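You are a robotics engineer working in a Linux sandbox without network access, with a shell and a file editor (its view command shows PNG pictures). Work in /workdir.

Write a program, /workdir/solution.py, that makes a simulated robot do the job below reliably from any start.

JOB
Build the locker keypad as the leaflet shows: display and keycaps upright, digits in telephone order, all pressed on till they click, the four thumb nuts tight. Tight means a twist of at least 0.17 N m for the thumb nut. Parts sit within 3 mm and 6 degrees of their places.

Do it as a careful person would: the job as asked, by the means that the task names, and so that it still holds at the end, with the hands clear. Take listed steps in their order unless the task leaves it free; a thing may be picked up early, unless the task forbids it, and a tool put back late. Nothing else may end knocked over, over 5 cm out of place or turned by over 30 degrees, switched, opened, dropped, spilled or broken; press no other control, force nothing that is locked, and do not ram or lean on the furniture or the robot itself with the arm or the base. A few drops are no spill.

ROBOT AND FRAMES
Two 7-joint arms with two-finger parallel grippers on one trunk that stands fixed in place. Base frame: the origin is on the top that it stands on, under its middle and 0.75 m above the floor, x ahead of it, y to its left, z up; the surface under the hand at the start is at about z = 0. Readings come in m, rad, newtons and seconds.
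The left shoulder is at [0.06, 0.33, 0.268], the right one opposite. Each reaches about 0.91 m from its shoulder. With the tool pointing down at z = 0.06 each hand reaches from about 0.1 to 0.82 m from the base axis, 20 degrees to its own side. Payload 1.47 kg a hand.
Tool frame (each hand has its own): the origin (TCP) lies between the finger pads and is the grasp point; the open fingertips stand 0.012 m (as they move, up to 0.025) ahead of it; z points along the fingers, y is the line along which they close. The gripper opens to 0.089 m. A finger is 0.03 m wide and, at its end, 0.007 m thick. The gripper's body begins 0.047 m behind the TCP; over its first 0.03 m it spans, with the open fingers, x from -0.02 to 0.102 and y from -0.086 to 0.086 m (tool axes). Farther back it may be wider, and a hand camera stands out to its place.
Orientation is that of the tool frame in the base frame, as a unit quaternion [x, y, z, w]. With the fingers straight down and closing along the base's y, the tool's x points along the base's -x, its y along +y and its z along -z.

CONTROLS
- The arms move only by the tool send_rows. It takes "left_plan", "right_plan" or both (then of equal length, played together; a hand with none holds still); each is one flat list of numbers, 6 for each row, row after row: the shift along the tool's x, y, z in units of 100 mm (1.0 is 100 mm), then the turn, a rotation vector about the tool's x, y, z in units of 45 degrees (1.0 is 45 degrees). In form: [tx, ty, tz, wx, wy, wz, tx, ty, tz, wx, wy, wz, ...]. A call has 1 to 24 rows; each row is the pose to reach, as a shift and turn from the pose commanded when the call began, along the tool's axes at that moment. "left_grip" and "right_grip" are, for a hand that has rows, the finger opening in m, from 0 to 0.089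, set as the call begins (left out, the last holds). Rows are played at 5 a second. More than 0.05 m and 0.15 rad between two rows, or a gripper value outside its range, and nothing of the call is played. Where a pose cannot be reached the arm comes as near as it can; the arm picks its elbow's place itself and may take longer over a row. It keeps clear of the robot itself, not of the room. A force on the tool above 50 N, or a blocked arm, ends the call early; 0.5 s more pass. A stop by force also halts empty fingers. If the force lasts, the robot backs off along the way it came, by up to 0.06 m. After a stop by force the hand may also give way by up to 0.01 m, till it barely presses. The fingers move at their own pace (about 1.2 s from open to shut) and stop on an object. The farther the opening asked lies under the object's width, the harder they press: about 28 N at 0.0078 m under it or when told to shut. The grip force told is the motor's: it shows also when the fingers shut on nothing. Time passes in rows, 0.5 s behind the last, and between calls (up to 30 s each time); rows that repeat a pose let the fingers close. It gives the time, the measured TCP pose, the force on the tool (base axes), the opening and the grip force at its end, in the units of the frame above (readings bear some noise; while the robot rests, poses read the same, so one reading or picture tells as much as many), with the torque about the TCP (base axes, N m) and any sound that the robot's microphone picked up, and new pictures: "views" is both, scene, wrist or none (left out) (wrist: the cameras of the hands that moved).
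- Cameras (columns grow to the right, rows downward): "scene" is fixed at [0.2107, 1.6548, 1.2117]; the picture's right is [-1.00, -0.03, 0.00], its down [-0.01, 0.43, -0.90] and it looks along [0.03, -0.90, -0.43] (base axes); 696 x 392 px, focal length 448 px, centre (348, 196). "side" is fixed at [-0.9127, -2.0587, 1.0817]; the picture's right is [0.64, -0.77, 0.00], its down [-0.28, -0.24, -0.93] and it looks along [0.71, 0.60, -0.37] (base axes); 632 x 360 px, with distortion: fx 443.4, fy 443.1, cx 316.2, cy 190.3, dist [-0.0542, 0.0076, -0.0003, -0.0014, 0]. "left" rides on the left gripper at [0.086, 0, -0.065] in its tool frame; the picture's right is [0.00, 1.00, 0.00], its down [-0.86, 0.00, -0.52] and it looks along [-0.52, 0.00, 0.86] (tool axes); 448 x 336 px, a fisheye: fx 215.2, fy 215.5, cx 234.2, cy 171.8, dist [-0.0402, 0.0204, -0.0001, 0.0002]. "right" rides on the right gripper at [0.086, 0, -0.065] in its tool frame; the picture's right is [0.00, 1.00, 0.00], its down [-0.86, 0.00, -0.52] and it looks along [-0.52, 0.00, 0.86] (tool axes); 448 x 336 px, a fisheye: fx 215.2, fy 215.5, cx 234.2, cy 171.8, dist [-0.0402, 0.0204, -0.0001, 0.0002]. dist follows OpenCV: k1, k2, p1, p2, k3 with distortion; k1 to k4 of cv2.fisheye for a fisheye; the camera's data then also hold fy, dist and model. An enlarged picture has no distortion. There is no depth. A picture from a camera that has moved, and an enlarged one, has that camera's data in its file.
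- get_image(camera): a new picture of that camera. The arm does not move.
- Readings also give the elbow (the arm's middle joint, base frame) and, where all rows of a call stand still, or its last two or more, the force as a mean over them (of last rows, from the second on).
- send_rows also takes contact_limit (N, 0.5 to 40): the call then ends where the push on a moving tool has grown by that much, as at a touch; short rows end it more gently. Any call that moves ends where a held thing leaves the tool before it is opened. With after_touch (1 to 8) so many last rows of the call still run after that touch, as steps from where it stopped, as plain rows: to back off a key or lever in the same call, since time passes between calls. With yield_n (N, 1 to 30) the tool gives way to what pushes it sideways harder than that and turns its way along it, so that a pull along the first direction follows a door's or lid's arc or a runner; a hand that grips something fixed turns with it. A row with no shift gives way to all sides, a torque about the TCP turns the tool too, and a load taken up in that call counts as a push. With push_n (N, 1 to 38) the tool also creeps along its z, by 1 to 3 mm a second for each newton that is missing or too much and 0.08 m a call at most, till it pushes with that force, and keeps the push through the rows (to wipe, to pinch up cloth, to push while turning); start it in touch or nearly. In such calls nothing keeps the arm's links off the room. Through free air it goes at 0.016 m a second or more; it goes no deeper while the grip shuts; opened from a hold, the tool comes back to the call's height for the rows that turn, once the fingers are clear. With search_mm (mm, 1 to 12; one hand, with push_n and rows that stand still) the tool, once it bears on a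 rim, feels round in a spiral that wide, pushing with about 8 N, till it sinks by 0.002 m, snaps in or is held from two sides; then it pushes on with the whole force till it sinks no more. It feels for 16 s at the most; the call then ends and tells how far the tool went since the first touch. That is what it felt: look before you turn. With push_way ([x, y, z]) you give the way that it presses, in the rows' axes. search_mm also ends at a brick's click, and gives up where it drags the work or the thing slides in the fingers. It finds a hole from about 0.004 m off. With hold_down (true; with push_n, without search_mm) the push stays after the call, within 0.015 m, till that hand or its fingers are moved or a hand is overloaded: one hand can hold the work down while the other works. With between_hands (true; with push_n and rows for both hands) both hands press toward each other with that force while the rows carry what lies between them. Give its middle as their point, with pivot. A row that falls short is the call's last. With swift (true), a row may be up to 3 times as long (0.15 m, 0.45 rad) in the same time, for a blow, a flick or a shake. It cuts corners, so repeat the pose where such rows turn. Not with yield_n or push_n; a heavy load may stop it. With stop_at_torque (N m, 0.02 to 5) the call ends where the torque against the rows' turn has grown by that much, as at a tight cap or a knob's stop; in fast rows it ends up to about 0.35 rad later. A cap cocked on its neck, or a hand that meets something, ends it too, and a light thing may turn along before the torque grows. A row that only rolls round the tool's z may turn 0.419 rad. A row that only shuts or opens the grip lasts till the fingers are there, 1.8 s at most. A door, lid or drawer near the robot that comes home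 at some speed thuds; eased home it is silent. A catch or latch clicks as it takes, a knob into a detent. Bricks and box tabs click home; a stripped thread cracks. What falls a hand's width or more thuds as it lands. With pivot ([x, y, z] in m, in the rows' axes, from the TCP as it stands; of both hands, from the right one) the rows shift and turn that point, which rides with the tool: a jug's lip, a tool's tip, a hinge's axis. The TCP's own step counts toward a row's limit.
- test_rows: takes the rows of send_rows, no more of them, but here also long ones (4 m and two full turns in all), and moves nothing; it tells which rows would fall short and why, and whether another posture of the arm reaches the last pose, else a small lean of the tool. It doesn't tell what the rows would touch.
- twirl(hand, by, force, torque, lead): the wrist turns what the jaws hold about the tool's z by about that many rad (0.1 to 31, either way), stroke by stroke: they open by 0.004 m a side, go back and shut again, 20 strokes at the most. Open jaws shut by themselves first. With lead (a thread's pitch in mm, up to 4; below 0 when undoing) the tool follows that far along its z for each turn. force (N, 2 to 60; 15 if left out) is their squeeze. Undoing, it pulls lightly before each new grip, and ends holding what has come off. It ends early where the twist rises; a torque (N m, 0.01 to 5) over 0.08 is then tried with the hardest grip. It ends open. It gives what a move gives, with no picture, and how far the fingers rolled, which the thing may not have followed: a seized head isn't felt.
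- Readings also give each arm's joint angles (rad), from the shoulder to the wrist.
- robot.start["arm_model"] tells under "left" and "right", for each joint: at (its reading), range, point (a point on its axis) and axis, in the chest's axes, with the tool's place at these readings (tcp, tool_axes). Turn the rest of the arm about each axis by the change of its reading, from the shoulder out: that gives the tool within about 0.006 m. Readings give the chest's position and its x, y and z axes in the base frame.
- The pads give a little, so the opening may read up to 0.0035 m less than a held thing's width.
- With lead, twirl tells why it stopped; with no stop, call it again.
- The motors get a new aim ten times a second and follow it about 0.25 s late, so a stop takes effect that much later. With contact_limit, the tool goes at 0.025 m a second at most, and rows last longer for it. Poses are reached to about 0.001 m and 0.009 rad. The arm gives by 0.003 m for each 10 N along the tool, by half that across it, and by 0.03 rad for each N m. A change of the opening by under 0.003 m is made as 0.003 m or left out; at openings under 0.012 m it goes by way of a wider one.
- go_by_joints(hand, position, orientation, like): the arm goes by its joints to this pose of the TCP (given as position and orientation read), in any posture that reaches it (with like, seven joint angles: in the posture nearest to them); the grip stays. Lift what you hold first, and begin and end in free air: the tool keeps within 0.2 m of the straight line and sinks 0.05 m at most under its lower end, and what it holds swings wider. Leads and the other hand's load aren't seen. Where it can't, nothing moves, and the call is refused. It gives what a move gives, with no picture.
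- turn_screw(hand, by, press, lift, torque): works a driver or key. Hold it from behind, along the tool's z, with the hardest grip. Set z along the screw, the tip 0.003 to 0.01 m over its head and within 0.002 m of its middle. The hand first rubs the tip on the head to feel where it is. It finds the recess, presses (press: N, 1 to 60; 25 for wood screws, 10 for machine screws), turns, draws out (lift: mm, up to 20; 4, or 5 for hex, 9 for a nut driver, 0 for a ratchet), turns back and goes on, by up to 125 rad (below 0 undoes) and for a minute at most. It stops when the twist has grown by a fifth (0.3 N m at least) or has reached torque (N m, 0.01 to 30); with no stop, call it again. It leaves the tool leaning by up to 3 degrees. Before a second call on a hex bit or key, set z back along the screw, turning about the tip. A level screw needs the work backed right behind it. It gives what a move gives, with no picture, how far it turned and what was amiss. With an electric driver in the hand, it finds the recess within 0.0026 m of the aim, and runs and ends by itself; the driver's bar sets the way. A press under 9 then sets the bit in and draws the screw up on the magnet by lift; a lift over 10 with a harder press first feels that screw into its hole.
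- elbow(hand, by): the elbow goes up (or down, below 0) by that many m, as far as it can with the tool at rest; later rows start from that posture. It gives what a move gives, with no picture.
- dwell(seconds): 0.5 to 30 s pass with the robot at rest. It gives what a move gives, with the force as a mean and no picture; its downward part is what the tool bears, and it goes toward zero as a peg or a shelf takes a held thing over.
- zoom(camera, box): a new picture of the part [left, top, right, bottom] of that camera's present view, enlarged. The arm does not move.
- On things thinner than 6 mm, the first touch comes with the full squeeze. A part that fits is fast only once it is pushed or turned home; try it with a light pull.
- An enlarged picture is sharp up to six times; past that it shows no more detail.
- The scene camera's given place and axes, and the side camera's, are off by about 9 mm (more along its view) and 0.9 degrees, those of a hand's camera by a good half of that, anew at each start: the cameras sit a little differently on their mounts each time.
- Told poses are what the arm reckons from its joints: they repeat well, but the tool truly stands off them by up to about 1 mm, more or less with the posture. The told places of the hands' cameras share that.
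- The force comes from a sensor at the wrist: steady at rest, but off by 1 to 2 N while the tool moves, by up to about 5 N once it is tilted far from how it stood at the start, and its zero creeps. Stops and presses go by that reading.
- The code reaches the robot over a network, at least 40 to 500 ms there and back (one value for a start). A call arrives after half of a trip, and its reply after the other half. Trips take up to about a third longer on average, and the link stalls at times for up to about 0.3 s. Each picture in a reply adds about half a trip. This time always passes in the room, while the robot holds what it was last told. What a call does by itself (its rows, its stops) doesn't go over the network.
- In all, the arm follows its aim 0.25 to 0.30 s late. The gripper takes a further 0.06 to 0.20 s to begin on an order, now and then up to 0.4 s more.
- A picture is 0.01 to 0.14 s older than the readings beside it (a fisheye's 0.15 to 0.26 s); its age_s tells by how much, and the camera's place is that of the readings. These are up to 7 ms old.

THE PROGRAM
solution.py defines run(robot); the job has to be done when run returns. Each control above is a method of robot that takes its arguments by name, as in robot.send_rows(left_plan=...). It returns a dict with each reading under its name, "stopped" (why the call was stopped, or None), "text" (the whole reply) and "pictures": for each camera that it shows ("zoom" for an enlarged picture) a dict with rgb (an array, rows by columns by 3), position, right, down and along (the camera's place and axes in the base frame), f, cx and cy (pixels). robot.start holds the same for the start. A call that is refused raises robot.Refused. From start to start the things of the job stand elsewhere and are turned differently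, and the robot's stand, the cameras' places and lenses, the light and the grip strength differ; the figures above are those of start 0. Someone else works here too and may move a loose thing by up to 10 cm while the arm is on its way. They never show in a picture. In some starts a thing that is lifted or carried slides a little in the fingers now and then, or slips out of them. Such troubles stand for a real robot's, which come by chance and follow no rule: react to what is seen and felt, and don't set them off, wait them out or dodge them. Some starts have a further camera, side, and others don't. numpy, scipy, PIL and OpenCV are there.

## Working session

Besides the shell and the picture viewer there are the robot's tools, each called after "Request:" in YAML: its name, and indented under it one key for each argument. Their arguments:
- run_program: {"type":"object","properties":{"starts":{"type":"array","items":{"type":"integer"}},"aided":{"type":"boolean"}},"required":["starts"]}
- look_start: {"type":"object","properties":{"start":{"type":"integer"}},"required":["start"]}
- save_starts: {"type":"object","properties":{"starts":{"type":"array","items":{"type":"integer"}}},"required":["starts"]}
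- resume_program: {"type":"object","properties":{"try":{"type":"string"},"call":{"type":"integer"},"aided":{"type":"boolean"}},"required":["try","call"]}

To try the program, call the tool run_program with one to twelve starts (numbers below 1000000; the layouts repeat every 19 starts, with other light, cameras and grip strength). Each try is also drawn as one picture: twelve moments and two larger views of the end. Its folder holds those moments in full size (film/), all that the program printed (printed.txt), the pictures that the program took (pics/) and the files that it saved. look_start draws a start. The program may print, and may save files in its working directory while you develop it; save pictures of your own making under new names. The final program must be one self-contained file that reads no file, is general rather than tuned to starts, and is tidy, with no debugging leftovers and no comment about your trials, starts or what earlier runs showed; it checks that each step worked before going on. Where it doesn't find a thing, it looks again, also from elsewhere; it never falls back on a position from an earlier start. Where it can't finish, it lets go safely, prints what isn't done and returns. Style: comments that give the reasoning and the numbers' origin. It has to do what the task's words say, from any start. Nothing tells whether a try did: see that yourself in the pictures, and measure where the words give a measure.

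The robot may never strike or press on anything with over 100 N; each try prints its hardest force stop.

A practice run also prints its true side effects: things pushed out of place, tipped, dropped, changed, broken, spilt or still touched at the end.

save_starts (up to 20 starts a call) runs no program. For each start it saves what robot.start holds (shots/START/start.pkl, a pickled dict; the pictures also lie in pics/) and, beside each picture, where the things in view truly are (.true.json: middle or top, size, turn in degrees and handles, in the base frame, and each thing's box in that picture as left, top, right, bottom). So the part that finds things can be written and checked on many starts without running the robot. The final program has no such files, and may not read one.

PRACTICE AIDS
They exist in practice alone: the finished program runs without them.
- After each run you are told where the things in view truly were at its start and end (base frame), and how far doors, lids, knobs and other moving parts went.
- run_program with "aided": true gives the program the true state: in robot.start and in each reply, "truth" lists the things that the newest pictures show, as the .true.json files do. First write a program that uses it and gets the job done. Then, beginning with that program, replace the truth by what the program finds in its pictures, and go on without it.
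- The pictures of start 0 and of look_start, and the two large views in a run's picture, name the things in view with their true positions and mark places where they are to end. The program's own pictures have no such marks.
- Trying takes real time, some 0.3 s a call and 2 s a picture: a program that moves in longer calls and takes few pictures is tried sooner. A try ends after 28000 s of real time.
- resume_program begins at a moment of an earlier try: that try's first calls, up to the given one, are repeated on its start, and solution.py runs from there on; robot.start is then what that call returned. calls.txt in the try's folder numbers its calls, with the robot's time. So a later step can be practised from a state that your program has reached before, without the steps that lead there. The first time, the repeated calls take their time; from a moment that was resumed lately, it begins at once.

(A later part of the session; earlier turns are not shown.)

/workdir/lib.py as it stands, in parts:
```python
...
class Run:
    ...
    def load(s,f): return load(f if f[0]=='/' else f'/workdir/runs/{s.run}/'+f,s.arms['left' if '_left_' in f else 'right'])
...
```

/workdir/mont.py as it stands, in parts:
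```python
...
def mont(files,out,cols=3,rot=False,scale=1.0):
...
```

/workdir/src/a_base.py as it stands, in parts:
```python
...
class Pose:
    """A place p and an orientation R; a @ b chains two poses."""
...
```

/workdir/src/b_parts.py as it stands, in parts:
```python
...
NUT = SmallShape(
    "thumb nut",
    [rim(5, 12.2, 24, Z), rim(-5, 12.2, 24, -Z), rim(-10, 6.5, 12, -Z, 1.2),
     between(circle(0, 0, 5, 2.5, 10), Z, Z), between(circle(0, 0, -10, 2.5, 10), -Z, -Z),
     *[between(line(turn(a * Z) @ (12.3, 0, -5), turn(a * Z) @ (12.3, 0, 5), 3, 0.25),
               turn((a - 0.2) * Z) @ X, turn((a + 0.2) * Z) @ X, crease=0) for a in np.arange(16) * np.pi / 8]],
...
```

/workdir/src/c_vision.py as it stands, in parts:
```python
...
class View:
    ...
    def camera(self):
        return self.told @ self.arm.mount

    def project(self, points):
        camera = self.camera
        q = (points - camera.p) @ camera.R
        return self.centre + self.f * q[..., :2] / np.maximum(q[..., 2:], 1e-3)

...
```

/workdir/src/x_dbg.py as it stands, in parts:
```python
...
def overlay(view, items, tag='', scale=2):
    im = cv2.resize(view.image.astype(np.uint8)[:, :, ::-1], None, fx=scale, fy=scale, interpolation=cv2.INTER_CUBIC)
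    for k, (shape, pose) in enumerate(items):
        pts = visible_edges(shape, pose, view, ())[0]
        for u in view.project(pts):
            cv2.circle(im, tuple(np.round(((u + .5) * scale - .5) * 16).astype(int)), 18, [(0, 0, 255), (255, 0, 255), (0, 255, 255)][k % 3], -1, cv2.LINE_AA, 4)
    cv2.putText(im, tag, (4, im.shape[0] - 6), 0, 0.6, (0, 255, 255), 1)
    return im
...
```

```bash
cd /workdir && cat src/g_job.py
```

```text
# ---------------------------------------------------------------- fitting the parts

# Per part: how far above its seat it first meets something if it is off its place, how far above
# it it rests at most once it has slid on (mm), and the force that pushes it home (N). Cap and
# display click at about 12 and 18 N; a nut stands on the thread's start.
Fit = collections.namedtuple("Fit", "entry slid force")
FITS = {BOARD: Fit(14, 2.5, 0), DISPLAY: Fit(9, 3, 22), PLATE: Fit(15, 3, 0), NUT: Fit(11, 9, 0), CAP: Fit(7, 2.5, 17)}


class Fitting(Handling):
    """Puts parts on their seats and makes them fast."""

    def install(self, arm, part):
        """Takes a loose part to its seat and lets it go there. While the grip, or the arm, does
        not suit the seat, the part is set down in a better way and taken anew."""
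        for _ in range(7):
            views = self.examine(self.use(arm), part)
            self.assign(arm, part)
            self.pick(arm, part, views)
            if self.insert(arm):
                self.fitted.append(part)
                arm.release(GRIPS[part.shape].release * MM)
                return
            self.set_down(arm)
            arm = part.fitter
        raise Trouble(f"the {part.shape.name} could not be gripped so that it fits")

    def aim(self, arm):
        """Holds the part above its seat, a big one a little aside so that the housing shows,
        and measures both the seat and the part in the hand with the same camera."""
        part, big = arm.held, arm.held.shape in BIG
        tool, seat = self.on_seat(part, arm.hold), self.seat(part).p
        aside = unit((seat - tool.apply(CAMERA.p)) * [1, 1, 0]) * 0.05 * big
        self.reach(arm, [Aim(tool.shifted(aside + (0.05 if big else 0.036) * Z), [tool])], f"the {part.shape.name}'s seat")
        self.see_hold(arm)
        held = part.shape.placed(arm.pose @ arm.hold)
        below = np.r_[arm.pose.apply(CAMERA.p)[:2], seat[2]]
        views = [arm.look((seat + self.fitted[0].pose.p + 2 * below) / 4, 0.14)]
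        if not big:
            views.append(arm.look((3 * seat + below) / 4, 0.06))
        self.find_keypad(views, held)
        if part.shape in (CAP, DISPLAY):
            # The board has a millimetre of play in the housing.
            board = self.has(BOARD)
            blockers = held + [solid for other in self.fitted if other is not board for solid in other.solids()]
            freedom = ON_A_SURFACE * [0.15, 0.15, 0.2, 0.2, 0.2, 0.05]
            pose, share = fit(BOARD, board.pose, views[1:], (4, 3, 2), freedom, blockers=blockers)
            log('   board', ps(board.pose.inverse() @ pose), round(share, 2))
            if share > 0.5:
                board.pose = pose

    def insert(self, arm):
        """Brings the held part home; gives False if it is not, or no longer, held fit for that."""
        part = arm.held
        for _ in range(3):
            if self.price_of_fitting(arm, part, arm.hold) < np.inf:
                self.aim(arm)
            if self.price_of_fitting(arm, part, arm.hold) == np.inf:
                return False
            if self.lower(arm) and self.push_home(arm):
                seat = self.on_seat(part, arm.hold) @ arm.hold
                part.pose = Pose((*(arm.pose @ arm.hold).p[:2], seat.p[2]), seat.R)
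                self.check_grip(arm, part.shape)
                return True
            log('AGAIN')
            arm.play(arm.route([arm.pose.shifted(0.035 * Z)], 0.005))
        raise Trouble(f"the {part.shape.name} would not go home")

    def slid_on(self, arm):
        """Whether the held part is down on its seat, by the hand's height."""
        part = arm.held
        log('   rel', ps((self.on_seat(part, arm.hold) @ arm.hold).inverse() @ arm.pose @ arm.hold), arm.read('wrist_force'), arm.snaps)
        return (arm.pose @ arm.hold).p[2] - self.seat(part).p[2] < FITS[part.shape].slid * MM

    def lower(self, arm):
        """Lowers the part onto its seat, and feels round for the seat if it stops short."""
        tool, entry = self.on_seat(arm.held, arm.hold), FITS[arm.held.shape].entry
        arm.snaps = 0
        arm.move(Pose((*tool.p[:2], arm.pose.p[2]), tool.R), tool.shifted((entry + 10) * MM * Z), stride=0.015)
        arm.settle(tool.shifted((entry + 4) * MM * Z))
        self.slid_on(arm)
        arm.feel(arm.pose.shifted(-(entry + 8) * MM * Z), 5, 1.2 * MM)
        if not self.slid_on(arm):
            arm.play([arm.pose] * 3, push_n=8, search_mm=3)
        if not self.slid_on(arm):
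            self.see_hold(arm)  # it may have slid down in the fingers, and be on after all
        return self.slid_on(arm)

    def push_home(self, arm):
        """Presses a cap or the display straight down till it clicks."""
        force = FITS[arm.held.shape].force
        for push in (force, force + 8) if force else ():
            arm.play([arm.pose] * 8, push_n=push, push_way=[float(v) for v in arm.pose.R.T @ -Z])
            self.slid_on(arm)
            if arm.snaps:
                return True
        return not force

    def check_seat(self, part):
        """Measures how the board or the plate lies in the housing."""
        views = self.two_views(part.fitter, part.pose.p, 0.19, 0.28)
        self.find_keypad(views)
        housing = self.fitted[0]
        if part.shape is BOARD:
            housing.pose = fit(HOUSING, housing.pose, views, (4, 2, 1.5), ON_A_SURFACE, blockers=part.solids())[0]
        part.pose, share = locate(part.shape, part.pose, views, ANYHOW * 0.4, blockers=housing.solids())
        distance, angle = gap(part.pose, self.seat(part))
        log('seated', ps(housing.pose.inverse() @ part.pose), round(share, 2)); note(views, part.shape, part.pose, 'seated')
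        if share < 0.5 or distance > 3 * MM or angle > 2 * DEG:
            raise Trouble(f"the {part.shape.name} does not lie in its place")

    @staticmethod
    def roll(nut, yaw, grip, **options):
        """Sets the grip, waits three rows for the fingers, and rolls the hand to a yaw within the
        nut's free swing, by up to 23 degrees a row. Gives the angle rolled and whether it was stopped."""
        arm, middle = nut.fitter, nut.swing.mean()

        def to_go():
            return middle + wrap(lean_and_yaw(arm.pose.R)[1] - middle) - yaw

        angle = to_go()
        count = int(abs(angle) / (23 * DEG)) + 1
        rows = [float(v) for k in range(-2, count + 1) for v in (0, 0, 0, 0, 0, angle * max(k, 0) / count / (45 * DEG))]
        reply = arm.call("send_rows", **{f"{arm.name}_plan": rows, f"{arm.name}_grip": grip}, **options)
        st(arm, reply, 'roll')
        return angle - to_go(), bool(reply["stopped"])

    def straddle(self, nut):
        """Sets the open fingers round a nut on its stud, at the beginning of a swing that the arm can follow."""
        arm = self.use(nut.fitter)
        if np.linalg.norm(arm.pose.p - nut.pose.p) > 0.04:
            self.reach(arm, [Aim(Pose(nut.pose.p + 0.06 * Z, down(nut.swing[1])), grip=0.036)], "a thumb nut")
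            self.find_keypad([arm.look(self.fitted[0].pose.p / 3 + nut.pose.p * 2 / 3, 0.14)])
            arm.settle(Pose(nut.pose.p + 0.045 * Z, down(nut.swing[1])))
            if arm.feel(arm.pose.shifted(-0.025 * Z), 4, 3 * MM)["stopped"]:
                raise Trouble("a finger met something on its way to a thumb nut")
        # The fingertips end 5 mm above the plate, level with the underside of a tight nut's disc.
        place = nut.pose.p + 0.0195 * Z
        arm.settle(Pose(place, down(nut.swing[1])))
        while np.ptp(nut.swing) > 90 * DEG and not arm.reaches([Pose(place, down(yaw)) for yaw in np.linspace(*nut.swing[::-1], 4)]):
            nut.swing[0] += 30 * DEG

    def tighten(self, nut):
        """Runs the nut down in long strokes (some 38 rad for 5 mm of thread), then tightens it
        with the hardest grip to 0.25 N m, half as much again as it needs."""
        self.straddle(nut)
        arm, (low, high) = nut.fitter, nut.swing
        for _ in range(int(70 / (high - low)) + 1):
            angle, stopped = self.roll(nut, low, 0.02, stop_at_torque=0.1)
            nut.turned += angle
            if arm.opening < 0.0215:
                break
            if stopped:
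                self.roll(nut, nut.swing.mean(), 0.034)
                reply = arm.call("twirl", hand=arm.name, by=1.5, force=30, torque=0.25, lead=0.8)
                st(arm, reply, 'twirl'); log('turned', nut.turned)
                if "torque" in str(reply["stopped"]):
                    if nut.turned > 15:
                        return
                    # Tight so soon, it is cocked on the thread: it is turned back for a new start.
                    self.roll(nut, low, 0.034)
                    nut.turned += self.roll(nut, high, 0.017)[0]
            self.roll(nut, high, 0.034)
        self.fitted.remove(nut)
        raise Trouble("a thumb nut does not run down its stud")


# ---------------------------------------------------------------- the job

# The leaflet's steps after the first, which is to lay the housing down.
STEPS = [(BOARD, 1), (DISPLAY, 1), (PLATE, 1), (NUT, 4), (CAP, 12)]
TRIES = 7  # for one part


class Job(Fitting):
    """Works through the leaflet, and begins anew from a fresh look whenever a step fails."""

    def __init__(self, robot):
        super().__init__(robot)
        self.mishaps = (Trouble, robot.Refused, ValueError)  # numpy raises ValueError where a fit has no solution
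        self.stale, self.tried = True, []

    def to_do(self):
        """The steps that are left: (shape, how many)."""
        left = [(shape, count - sum(part.done for part in self.fitted if part.shape is shape)) for shape, count in STEPS]
        return [step for step in left if step[1]]

    def choose(self, shape):
        """The next part and the arm to take it. One that has fallen on the keypad is in the way and
        comes first, then those in the open. One that gave trouble comes last, and for a change to the other arm."""
        def tries(part):
            return sum(np.linalg.norm((part.pose.p - place)[:2]) < 0.02 for place in self.tried)

        parts = [part for part in self.loose if part.shape is shape]
        if not parts:
            raise Trouble(f"no loose {shape.name} is to be seen")
        part = min(parts, key=lambda part: (tries(part), -self.floor(part.pose.p), abs(part.pose.p[0] - 0.36)))
        near, far = sorted(self.arms, key=lambda arm: np.linalg.norm(part.pose.p - arm.shoulder))
        arm = far if tries(part) % 3 == 2 and far.strain(Pose(part.pose.p, FINGERS_DOWN)) < OUT_OF_REACH else near
        self.tried.append(part.pose.p)
        log('=====', shape.name, arm.name, ps(part.pose))
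        return arm, part

    def advance(self, shape, count):
        """Gets one more of the count parts of this shape done."""
        if self.stale:
            self.recover()
            self.survey()
            if shape not in BIG and sum(part.shape is shape for part in self.loose + self.fitted if not part.done) < count:
                self.search_keypad(shape)
            log('survey', ps(self.mat), [(p.shape.name[0], (p.pose.p[:2] * 1000).round().tolist()) for p in self.loose + self.fitted[:1]])
            self.stale = False
        if self.fitted[-1].done:
            self.install(*self.choose(shape))
        part = self.fitted[-1]
        if shape is NUT:
            self.tighten(part)
        part.fitter.withdraw()
        if shape in BIG:
            self.check_seat(part)
        part.done = True

    def recover(self):
        """Brings the hands clear and empty, wherever a mishap has left them."""
        if self.fitted and self.fitted[-1].shape in BIG and not self.fitted[-1].done:
            self.fallen = self.fitted.pop().pose
        for arm in self.arms:
            if arm.held:
                arm.grip(0)
            if arm.held and arm.opening < 1.5 * MM:
                self.fallen = arm.pose @ arm.hold if arm.held.shape in BIG else None
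                arm.release(0.02)
            if arm.pose.p[2] < 0.13:
                if not arm.held:
                    arm.grip(min(arm.opening + 6 * MM, 0.088))
                    arm.withdraw()
                arm.play(arm.route([Pose((*arm.pose.p[:2], 0.15), arm.pose.R)], 0.012))
            arm.raise_elbow()
            if arm.held:
                self.set_down(arm)

    def build(self):
        failures = 0
        while self.to_do() and failures < TRIES:
            try:
                self.advance(*self.to_do()[0])
                failures = 0
                checkpoint(self)
            except self.mishaps as mishap:
                log("TROUBLE", mishap, __import__('traceback').format_exc() if isinstance(mishap, ValueError) else '')
                print(f"Looking anew, as {mishap}.")
                self.stale, failures = True, failures + 1

    def stand_clear(self):
        """Leaves the hands empty and away from the keypad, whatever came before."""
        if self.stale:
            with contextlib.suppress(*self.mishaps):
                self.recover()
        for arm in self.arms:
            with contextlib.suppress(*self.mishaps):
                if arm.held:
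                    arm.feel(Pose((*arm.pose.p[:2], 0), arm.pose.R), 3, 4 * MM)
                    arm.release(arm.opening + 8 * MM)
                    arm.withdraw()
                if self.mat:
                    self.park(arm)


def run(robot):
    job = Job(robot)
    job.build()
    job.stand_clear()
    undone = ", ".join(f"{count} x {shape.name}" for shape, count in job.to_do())
    print(f"Not fitted or not made fast: {undone}." if undone else "The keypad is built.")
```

```bash
cd /workdir/runs && for s in 38 3; do echo "=== $s"; sed 's/np.float64//g' 034_start$s/log.txt | grep -v '^roll' | awk '/===== thumb nut/{f=1} f' | head -60 | cut -c1-210; done
```

```text
=== 38
[189 277 612] ===== thumb nut left (343.44 325.61 16.00 | yaw 5.84 lean 0.00 0.00)
[195 284 624] examine thumb nut (343.31 327.52 22.36 | yaw 16.30 lean -5.67 1.23) 0.84 2
[195 284 624]    way up [(2.5), (1.53)] [(0.89), (0.7)]
[195 284 624] stud (137, 66) left [-50.79 269.21]
[195 284 626] grips [(0.1), (0.1), (0.1), (0.2), (0.3), (0.3), (0.4), (0.4)]
[197 288 631] grip (343.30 327.52 42.98 | yaw -126.87 lean 0.00 -0.00) lean 0 hold (0.0 0.0 20.6 | p 0.0 r 0.0) 0.0399 strain 0
[198 288 633] last look (343.36 327.83 21.74 | yaw 15.91 lean -0.00 0.00) 0.84
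[201 293 640] gripped 0.0249 [-0.13  0.87 -0.77]
[203 295 647] hold (-0.1 0.0 19.9 | p 0.0 r 0.0) -> (1.1 0.5 18.7 | p -6.1 r 0.1) 0.83
[203 295 647]    way up [(1.91), (0.52)] [(0.9), (0.52)]
[207 302 663] hold (1.1 0.5 18.7 | p -6.1 r 0.1) -> (0.2 -0.4 19.3 | p -4.5 r -0.1) 0.97
[209 302 668] keypad (338.60 -9.08 12.07 | yaw 172.58 lean -0.00 0.01) 0.98
[211 306 674]    rel (-0.32 -0.25 15.29 | yaw -0.26 lean 0.02 0.15) [-0.2, 0.6, -1.0] 0
[212 307 678]    rel (-0.39 0.14 11.89 | yaw -0.26 lean 0.02 0.15) [-0.1, 0.5, -0.1] 0
[213 319 718]    rel (3.50 -8.75 4.19 | yaw -0.44 lean -0.37 -0.41) [-2.0, 6.1, 15.1] 0
[213 319 718]    rel (3.50 -8.75 4.19 | yaw -0.44 lean -0.37 -0.41) [-2.0, 6.1, 15.1] 0
twirl t 399.7 left [192.1 -47.6  69.9] F [-0.01, 0.45, -0.62] M [-0.04, 0.03, 0.02] open 0.0372 gf 0.1 STOP the twist at the wrist rose to the torque asked for {'fingers rolled': 0.175, 'strokes': 2}
[234 400 932] turned 38.33001439029276
[235 402 934] CHECKPOINT 235 5 rss 238 cpu 65
[235 402 934] ===== thumb nut left (331.82 428.03 16.00 | yaw 5.97 lean 0.00 0.00)
[239 409 946]    elbow
[243 412 952] examine thumb nut (332.59 428.92 21.96 | yaw 11.23 lean 0.32 -0.56) 0.84 2
[243 412 953]    way up [(2.38), (1.48)] [(0.92), (0.75)]
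[243 412 953] stud (137, -66) left [-39.4 280.6]
[243 412 953] grips [(0.1), (0.1), (0.2), (0.3), (0.4), (0.4), (0.5), (0.6)]
[245 414 956] grip (332.59 428.90 42.55 | yaw 45.00 lean 0.00 -0.00) lean 0 hold (0.0 0.0 20.6 | p 0.0 r 0.0) 0.0399 strain 0
[246 414 957] last look (332.53 428.91 21.96 | yaw 10.98 lean -0.00 -0.00) 0.9
[249 419 964] gripped 0.024 [ 0.19 -0.2   0.01]
[251 421 969] hold (0.2 0.0 20.6 | p 0.0 r 0.0) -> (1.9 -0.7 18.9 | p -5.6 r 0.0) 0.86
[251 421 969]    way up [(1.88), (0.51)] [(0.89), (0.52)]
[254 425 981] hold (1.9 -0.7 18.9 | p -5.6 r 0.0) -> (1.9 -0.7 18.8 | p -5.6 r 0.2) 0.86
[256 425 984] keypad (337.87 -5.43 12.34 | yaw 170.81 lean -0.00 -0.00) 0.97
[258 429 991]    rel (0.01 0.24 15.10 | yaw -0.12 lean 0.07 -0.09) [-0.3, 0.4, -0.7] 0
[259 431 994]    rel (0.59 -0.19 13.60 | yaw -0.12 lean 0.07 -0.09) [-0.6, 0.1, -0.3] 0
[260 436 1012]    rel (-1.95 2.71 6.80 | yaw -0.04 lean -0.59 -0.21) [0.0, -0.7, 0.3] 0
[260 436 1012]    rel (-1.95 2.71 6.80 | yaw -0.04 lean -0.59 -0.21) [0.0, -0.7, 0.3] 0
twirl t 517.8 left [212.9  85.2  69.2] F [0.11, 0.13, -0.77] M [-0.04, 0.05, 0.03] open 0.0381 gf 0.0 STOP the twist at the wrist rose to the torque asked for {'fingers rolled': 0.733, 'strokes': 2}
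[280 518 1210] turned 37.923003833870986
[281 520 1214] CHECKPOINT 281 6 rss 238 cpu 68
[281 520 1214] ===== thumb nut left (255.63 366.82 16.00 | yaw 2.17 lean 0.00 0.00)
[284 525 1223]    elbow
[288 530 1231] examine thumb nut (257.64 368.88 22.33 | yaw 10.82 lean 3.38 0.63) 0.79 2
[288 530 1231]    way up [(2.31), (0.86)] [(0.87), (0.64)]
[288 530 1231] stud (-137, 66) left [-26.38 293.62]
[288 530 1232] grips [(7.4), (7.5), (7.6), (7.7), (7.8), (8.0), (9.1), (9.3)]
[290 533 1235] grip (260.75 367.12 42.60 | yaw -29.41 lean -83.47 -148.10) lean 10 hold (0.0 0.0 20.6 | p 10.0 r 0.0) 0.0411 strain 0.001
[291 533 1237] last look (257.52 368.80 22.12 | yaw 10.59 lean -0.00 -0.00) 0.92
[294 538 1245] gripped 0.024 [ 0.93 -0.12  0.03]
[296 540 1252] hold (0.9 0.0 20.7 | p 10.0 r 0.0) -> (0.8 0.1 20.3 | p 4.5 r 0.3) 0.89
[296 540 1252]    way up [(1.58), (0.57)] [(0.96), (0.71)]
[299 545 1269] hold (0.8 0.1 20.3 | p 4.5 r 0.3) -> (1.0 0.1 19.8 | p 4.2 r 0.5) 0.82
[301 545 1273] keypad (337.26 -3.55 12.30 | yaw 170.48 lean 0.00 -0.00) 0.97
[303 549 1281]    rel (0.48 0.15 14.96 | yaw 0.05 lean -0.19 -0.12) [0.1, 0.3, -1.2] 0
[304 551 1285]    rel (0.43 0.01 13.46 | yaw 0.05 lean -0.19 -0.12) [-0.3, 0.2, -0.4] 0
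[305 557 1304]    rel (-0.69 2.32 6.55 | yaw 0.06 lean -0.65 -0.06) [-0.2, -0.4, -0.2] 0
[305 557 1304]    rel (-0.69 2.32 6.55 | yaw 0.06 lean -0.65 -0.06) [-0.2, -0.4, -0.2] 0
twirl t 638.2 left [461.7 -90.2  69.9] F [0.12, 0.6, -0.83] M [-0.09, 0.04, 0.03] open 0.0381 gf 0.1 STOP the twist at the wrist rose to the torque asked for {'fingers rolled': 0.646, 'strokes': 2}
[323 638 1485] turned 37.95728027205875
[324 640 1487] CHECKPOINT 324 7 rss 238 cpu 71
[324 640 1487] ===== thumb nut left (186.12 448.96 16.00 | yaw -39.83 lean 0.00 0.00)
=== 3
[153 245 546] ===== thumb nut left (265.55 512.27 16.00 | yaw 12.58 lean 0.00 0.00)
[159 253 563] examine thumb nut (267.83 511.81 21.19 | yaw 4.99 lean 6.24 -0.66) 0.76 2
[159 253 563]    way up [(2.25), (0.67)] [(0.85), (0.63)]
[159 253 563] stud (137, 66) left [ -2.88 137.12]
[159 253 566] grips [(0.1), (0.1), (0.1), (0.2), (0.3), (0.3), (0.4), (0.4)]
[161 258 572] grip (267.83 511.86 41.90 | yaw 116.57 lean -0.00 0.00) lean 0 hold (0.0 0.0 20.6 | p 0.0 r 0.0) 0.04 strain 0
[162 258 574] last look (267.88 511.68 21.36 | yaw 5.07 lean -0.00 -0.00) 0.86
[165 263 581] gripped 0.0248 [ 0.14 -0.43  0.12]
[167 266 588] hold (0.1 0.0 20.7 | p 0.0 r 0.0) -> (1.3 -0.6 19.4 | p -5.0 r -0.2) 0.84
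[167 266 588]    way up [(2.18), (0.59)] [(0.97), (0.62)]
[169 269 594] set down (431.33 489.62 41.46 | yaw -90.00 lean 175.00 -0.00) lean 5 part (430.76 489.27 22.02 | yaw 9.99 lean 0.01 -0.23) drop 0
[179 282 616] examine thumb nut (431.03 487.35 21.77 | yaw -1.09 lean 7.13 0.28) 0.83 2
[179 282 616]    way up [(2.29), (1.24)] [(0.93), (0.74)]
[179 282 616] stud (137, 66) left [ -2.88 137.12]
[179 282 616] grips [(0.1), (0.1), (0.1), (0.2), (0.2), (0.3), (0.3), (0.4)]
[181 285 620] grip (431.04 487.40 42.44 | yaw -80.54 lean -0.00 0.00) lean 0 hold (0.0 0.0 20.6 | p 0.0 r 0.0) 0.0396 strain 0
[182 285 621] last look (430.99 486.99 21.80 | yaw -1.14 lean 0.00 -0.00) 0.86
[185 291 628] gripped 0.0248 [-0.48 -0.32  0.17]
[187 293 634] hold (-0.5 0.0 20.8 | p 0.0 r 0.0) -> (0.9 -0.4 19.7 | p -5.3 r -0.2) 0.9
[187 293 634]    way up [(2.16), (0.55)] [(0.93), (0.57)]
[189 296 638] set down (431.13 490.07 41.75 | yaw -90.00 lean 175.00 -0.00) lean 5 part (430.76 489.27 22.04 | yaw 9.99 lean 0.26 -0.22) drop 0
[199 308 657] examine thumb nut (431.25 487.84 21.68 | yaw -1.86 lean 6.48 0.19) 0.84 2
[199 308 657]    way up [(2.28), (1.15)] [(0.94), (0.69)]
[199 308 658] stud (137, 66) left [ -2.88 137.12]
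[199 308 658] grips [(0.1), (0.1), (0.1), (0.2), (0.2), (0.3), (0.3), (0.4)]
[201 312 661] grip (431.25 487.92 42.29 | yaw 90.00 lean -0.00 0.00) lean 0 hold (0.0 0.0 20.6 | p 0.0 r 0.0) 0.04 strain 0
[202 312 663] last look (431.26 487.57 21.67 | yaw -1.82 lean 0.00 -0.00) 0.86
[205 317 670] gripped 0.024 [ 0.02 -0.25  0.1 ]
[207 319 677] hold (0.0 0.0 20.7 | p 0.0 r 0.0) -> (1.4 0.1 19.3 | p -5.7 r -0.0) 0.86
[207 319 677]    way up [(2.02), (0.67)] [(0.86), (0.68)]
[209 322 683] set down (430.68 489.52 41.47 | yaw -90.00 lean 175.00 -0.00) lean 5 part (430.76 489.27 22.07 | yaw 10.00 lean 0.71 -0.01) drop 0
[219 335 710] examine thumb nut (430.91 487.43 21.84 | yaw -2.27 lean 7.29 0.32) 0.8 2
[219 335 710]    way up [(2.25), (1.18)] [(0.89), (0.7)]
[219 335 710] stud (137, 66) left [ -2.88 137.12]
[219 335 711] grips [(0.1), (0.1), (0.1), (0.2), (0.2), (0.3), (0.3), (0.4)]
[221 338 715] grip (430.92 487.48 42.51 | yaw -75.96 lean 0.00 -0.00) lean 0 hold (0.0 0.0 20.6 | p 0.0 r 0.0) 0.04 strain 0
[222 338 717] last look (430.86 487.08 21.76 | yaw -2.25 lean 0.00 -0.00) 0.92
[225 344 724] gripped 0.0248 [-0.63 -0.01  0.21]
[227 346 730] hold (-0.6 0.0 20.8 | p 0.0 r 0.0) -> (0.1 -0.1 20.1 | p -4.7 r -0.1) 0.81
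[227 346 730]    way up [(2.22), (0.5)] [(0.97), (0.52)]
[229 348 734] set down (430.91 490.94 42.06 | yaw -90.00 lean 175.00 -0.00) lean 5 part (430.76 489.27 22.03 | yaw 9.99 lean -0.27 -0.13) drop 0
[239 361 757] examine thumb nut (431.01 488.11 21.45 | yaw -0.87 lean 6.15 -1.63) 0.86 2
[239 361 757]    way up [(2.26), (1.23)] [(0.92), (0.75)]
[239 361 757] stud (137, 66) left [ -2.88 137.12]
[239 361 757] grips [(0.1), (0.1), (0.1), (0.2), (0.2), (0.3), (0.3), (0.4)]
[241 364 760] grip (431.02 488.19 42.02 | yaw 0.00 lean 0.00 0.00) lean 0 hold (0.0 0.0 20.6 | p 0.0 r 0.0) 0.04 strain 0
[242 364 762] last look (430.96 487.81 21.49 | yaw -1.02 lean 0.00 -0.00) 0.82
[245 370 768] gripped 0.0248 [ 0.45  0.17 -0.71]
[247 372 774] hold (0.5 0.0 19.9 | p 0.0 r 0.0) -> (1.5 -0.3 18.6 | p -5.1 r 0.1) 0.9
[247 372 774]    way up [(2.08), (0.61)] [(0.93), (0.62)]
[249 375 778] set down (431.06 489.37 40.73 | yaw -90.00 lean 175.00 -0.00) lean 5 part (430.76 489.27 22.02 | yaw 10.00 lean 0.14 0.06) drop 0
[259 388 799] examine thumb nut (430.96 487.73 21.59 | yaw -0.90 lean 6.62 -2.34) 0.84 2
[259 388 799]    way up [(2.29), (1.24)] [(0.93), (0.74)]
[259 388 799] stud (137, 66) left [ -2.88 137.12]
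[259 388 800] grips [(0.1), (0.1), (0.1), (0.2), (0.2), (0.3), (0.3), (0.4)]
[261 391 803] grip (430.97 487.79 42.29 | yaw 90.00 lean 0.00 0.00) lean 0 hold (0.0 0.0 20.6 | p 0.0 r 0.0) 0.04 strain 0
[262 391 805] last look (430.84 487.34 21.73 | yaw -1.04 lean 0.00 -0.00) 0.9
[265 397 812] gripped 0.0244 [ 0.09  0.23 -0.15]
[267 399 818] hold (0.1 0.0 20.5 | p 0.0 r 0.0) -> (0.9 -0.4 19.8 | p -4.8 r 0.0) 0.83
[267 399 818]    way up [(2.16), (0.51)] [(0.9), (0.52)]
```

```bash
cd /workdir && cat mont.py; ls runs/034_start3/ | grep -v '^p[0-9]' | grep -E '^(o|v)0(2[0-9]|3[0-9]|4[0-5])' | tr '\n' ' '
```

```text
import sys,cv2,numpy as np
def mont(files,out,cols=3,rot=False,scale=1.0):
    ims=[cv2.imread(f) if isinstance(f,str) else f for f in files]
    if rot: ims=[cv2.rotate(i,cv2.ROTATE_180) for i in ims]
    if scale!=1: ims=[cv2.resize(i,None,fx=scale,fy=scale,interpolation=cv2.INTER_AREA if scale<1 else cv2.INTER_CUBIC) for i in ims]
    h=max(i.shape[0] for i in ims);w=max(i.shape[1] for i in ims)
    rows=(len(ims)+cols-1)//cols
    M=np.zeros((rows*h,cols*w,3),np.uint8)
    for k,i in enumerate(ims):
        M[k//cols*h:k//cols*h+i.shape[0],k%cols*w:k%cols*w+i.shape[1]]=i
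        if isinstance(files[k],str): cv2.putText(M,files[k].split('/')[-1][:-4],(k%cols*w+2,k//cols*h+12),0,0.4,(0,255,255),1)
    cv2.imwrite(out,M)
if __name__=='__main__':
    mont(sys.argv[5:],sys.argv[1],int(sys.argv[2]),int(sys.argv[3]),float(sys.argv[4]))
o020_examine.jpg o021_last.jpg o022_hold.jpg o023_hold.jpg o024_keypad.jpg o025_keypad.jpg o026_big.jpg o027_big.jpg o028_last.jpg o029_hold.jpg o030_hold.jpg o031_keypad.jpg o032_keypad.jpg o033_keypad.jpg o034_seated.jpg o035_seated.jpg o036_examine.jpg o037_examine.jpg o038_last.jpg o039_hold.jpg o040_examine.jpg o041_examine.jpg o042_last.jpg o043_hold.jpg o044_examine.jpg o045_examine.jpg v020_left_examine.pkl v021_left_last.pkl v022_left_hold.pkl v023_left_hold.pkl v024_left_keypad.pkl v025_left_keypad.pkl v026_left_big.pkl v027_left_big.pkl v028_left_last.pkl v029_left_hold.pkl v030_left_hold.pkl v031_left_keypad.pkl v032_left_keypad.pkl v033_left_keypad.pkl v034_left_seated.pkl v035_left_seated.pkl v036_left_examine.pkl v037_left_examine.pkl v038_left_last.pkl v039_left_hold.pkl v040_left_examine.pkl v041_left_examine.pkl v042_left_last.pkl v043_left_hold.pkl v044_left_examine.pkl v045_left_examine.pkl 
```

```bash
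cd /workdir && cat > t30.py <<'E'
from lib import *
r='/workdir/runs/034_start3/'
ims=[]
for n,t in ((36,'examine'),(37,'examine'),(38,'last'),(39,'hold')):
    v=load(r+'v%03d_left_%s.pkl'%(n,t)); nm,p,R=pickle.load(open(r+'p%03d.pkl'%n,'rb'))
    pose=Pose(p,R); c=v.project(p); d=np.linalg.norm(v.camera.p-p); h=int(v.f*0.02/d)
    s=480/(2*h)
    for items in ([],[(NUT,pose)]):
        im=overlay(v,items,'',s)
        x,y=(c*s).astype(int)
        im=cv2.copyMakeBorder(im,300,300,300,300,cv2.BORDER_CONSTANT)[y+300-240:y+300+240,x+300-240:x+300+240]
        ims.append(im)
mont(ims[0::2]+ims[1::2],'m.png',4,scale=0.85)
E
python3 t30.py
```

```text
(no output)
```

View /workdir/m.png

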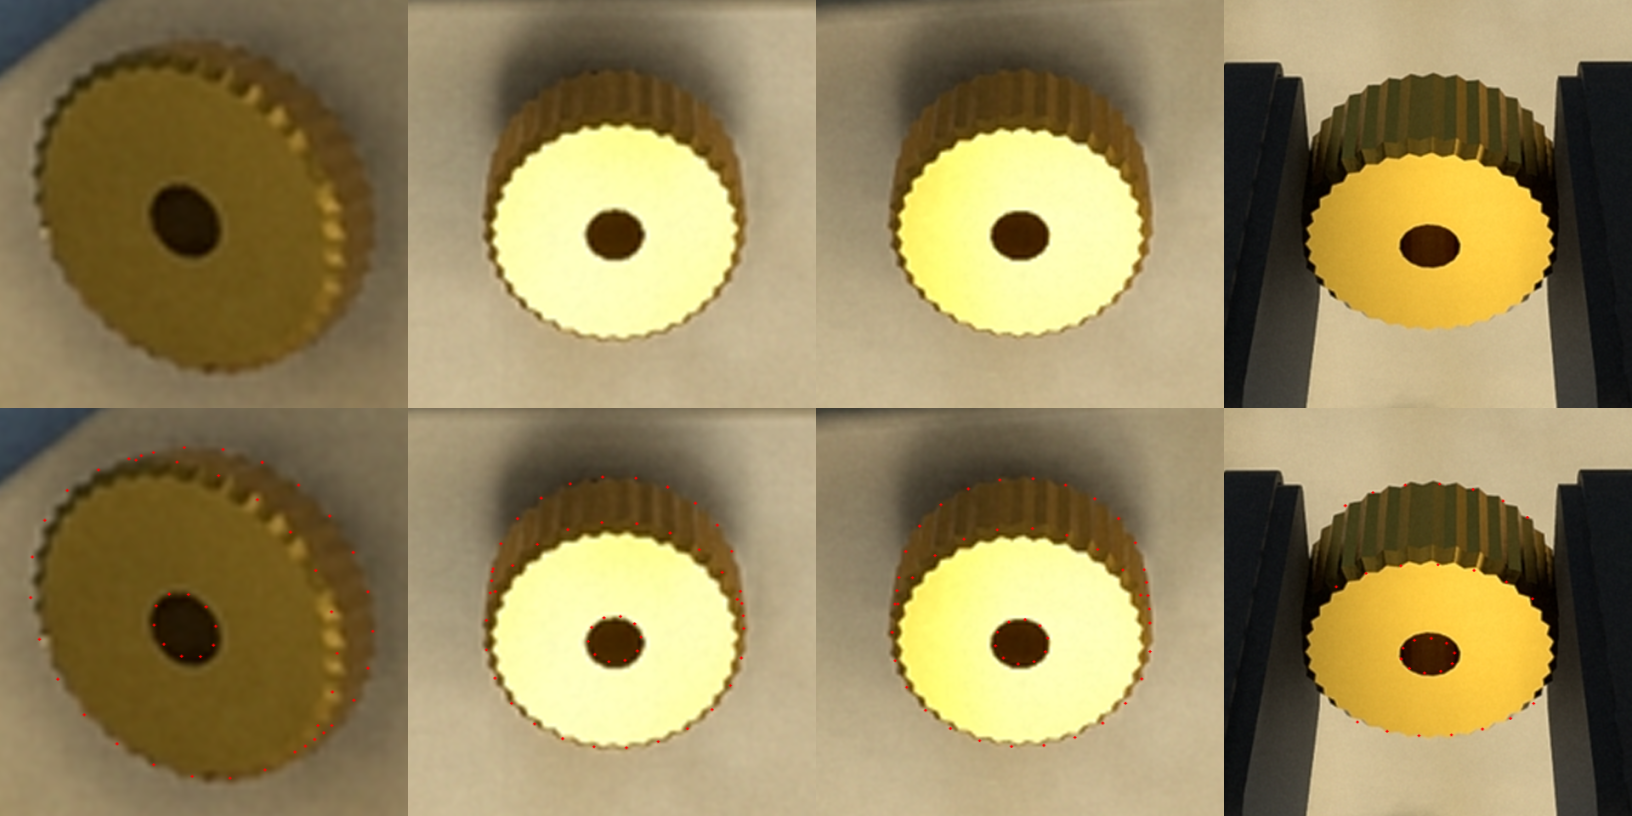

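```bash
cd /workdir/runs && for d in 03[0-4]_start*; do [ -f $d/log.txt ] && sed 's/np.float64//g' $d/log.txt | awk -v d=$d '/examine thumb nut/{print d, $0}' | awk '{for(i=1;i<=NF;i++) if($i=="lean"){a=$(i+1); b=$(i+2)+0; if (a*a+b*b>400) print}}' | cut -c1-140; done | head -40; grep -c . 034_start*/log.txt; grep -n "way up" 03[0-4]_start*/log.txt | sed 's/np.float64//g' | awk '{gsub(/[\[\](),]/," "); for(i=1;i<=NF;i++) if($i=="up" && $(i+1)<$(i+2)) print}' | head -20
```

```text
031_start43 [162 344 807] examine thumb nut (174.07 255.75 11.37 | yaw 174.20 lean -2.88 -90.04) 0.51 2
031_start43 [180 374 864] examine thumb nut (407.22 252.63 23.73 | yaw 36.30 lean -45.13 76.69) 0.46 2
031_start47 [160 390 870] examine thumb nut (188.42 501.34 12.64 | yaw 171.35 lean 2.56 -56.95) 0.61 2
031_start47 [295 740 1627] examine thumb nut (188.29 501.32 13.08 | yaw -174.97 lean 2.99 -55.65) 0.57 2
034_start2 [610 868 1798] examine thumb nut (188.10 300.43 12.10 | yaw 169.81 lean 2.66 -39.35) 0.67 2
034_start34 [220 406 1003] examine thumb nut (189.48 316.52 12.57 | yaw -167.82 lean 0.22 -39.25) 0.67 2
034_start34 [353 677 1562] examine thumb nut (454.23 339.98 24.22 | yaw -116.64 lean 77.34 -44.51) 0.62 2
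034_start38 [330 648 1498] examine thumb nut (183.07 448.94 4.73 | yaw -24.64 lean -47.17 -172.86) 0.74 2
034_start38 [351 684 1557] examine thumb nut (445.73 389.00 23.29 | yaw 67.60 lean -77.45 45.82) 0.62 2
034_start45 [823 1304 2232] examine thumb nut (186.48 317.69 4.07 | yaw -20.41 lean -34.08 -175.50) 0.63 2
034_start54 [222 358 772] examine thumb nut (353.70 589.17 23.68 | yaw 88.47 lean -88.09 -1.45) 0.55 2
034_start1/log.txt:537
034_start2/log.txt:699
034_start3/log.txt:600
034_start34/log.txt:549
034_start38/log.txt:657
034_start42/log.txt:657
034_start45/log.txt:443
034_start50/log.txt:1056
034_start52/log.txt:626
034_start54/log.txt:538
034_start8/log.txt:629
034_start9/log.txt:88
034_start34/log.txt:185: 333 643 1506     way up   1.52    1.53     0.56    0.53  
034_start45/log.txt:371: 843 1357 2306     way up   1.48    1.72     0.85    0.76  
034_start54/log.txt:81: 200 312 682     way up   1.47    2.5     0.67    0.81  
```

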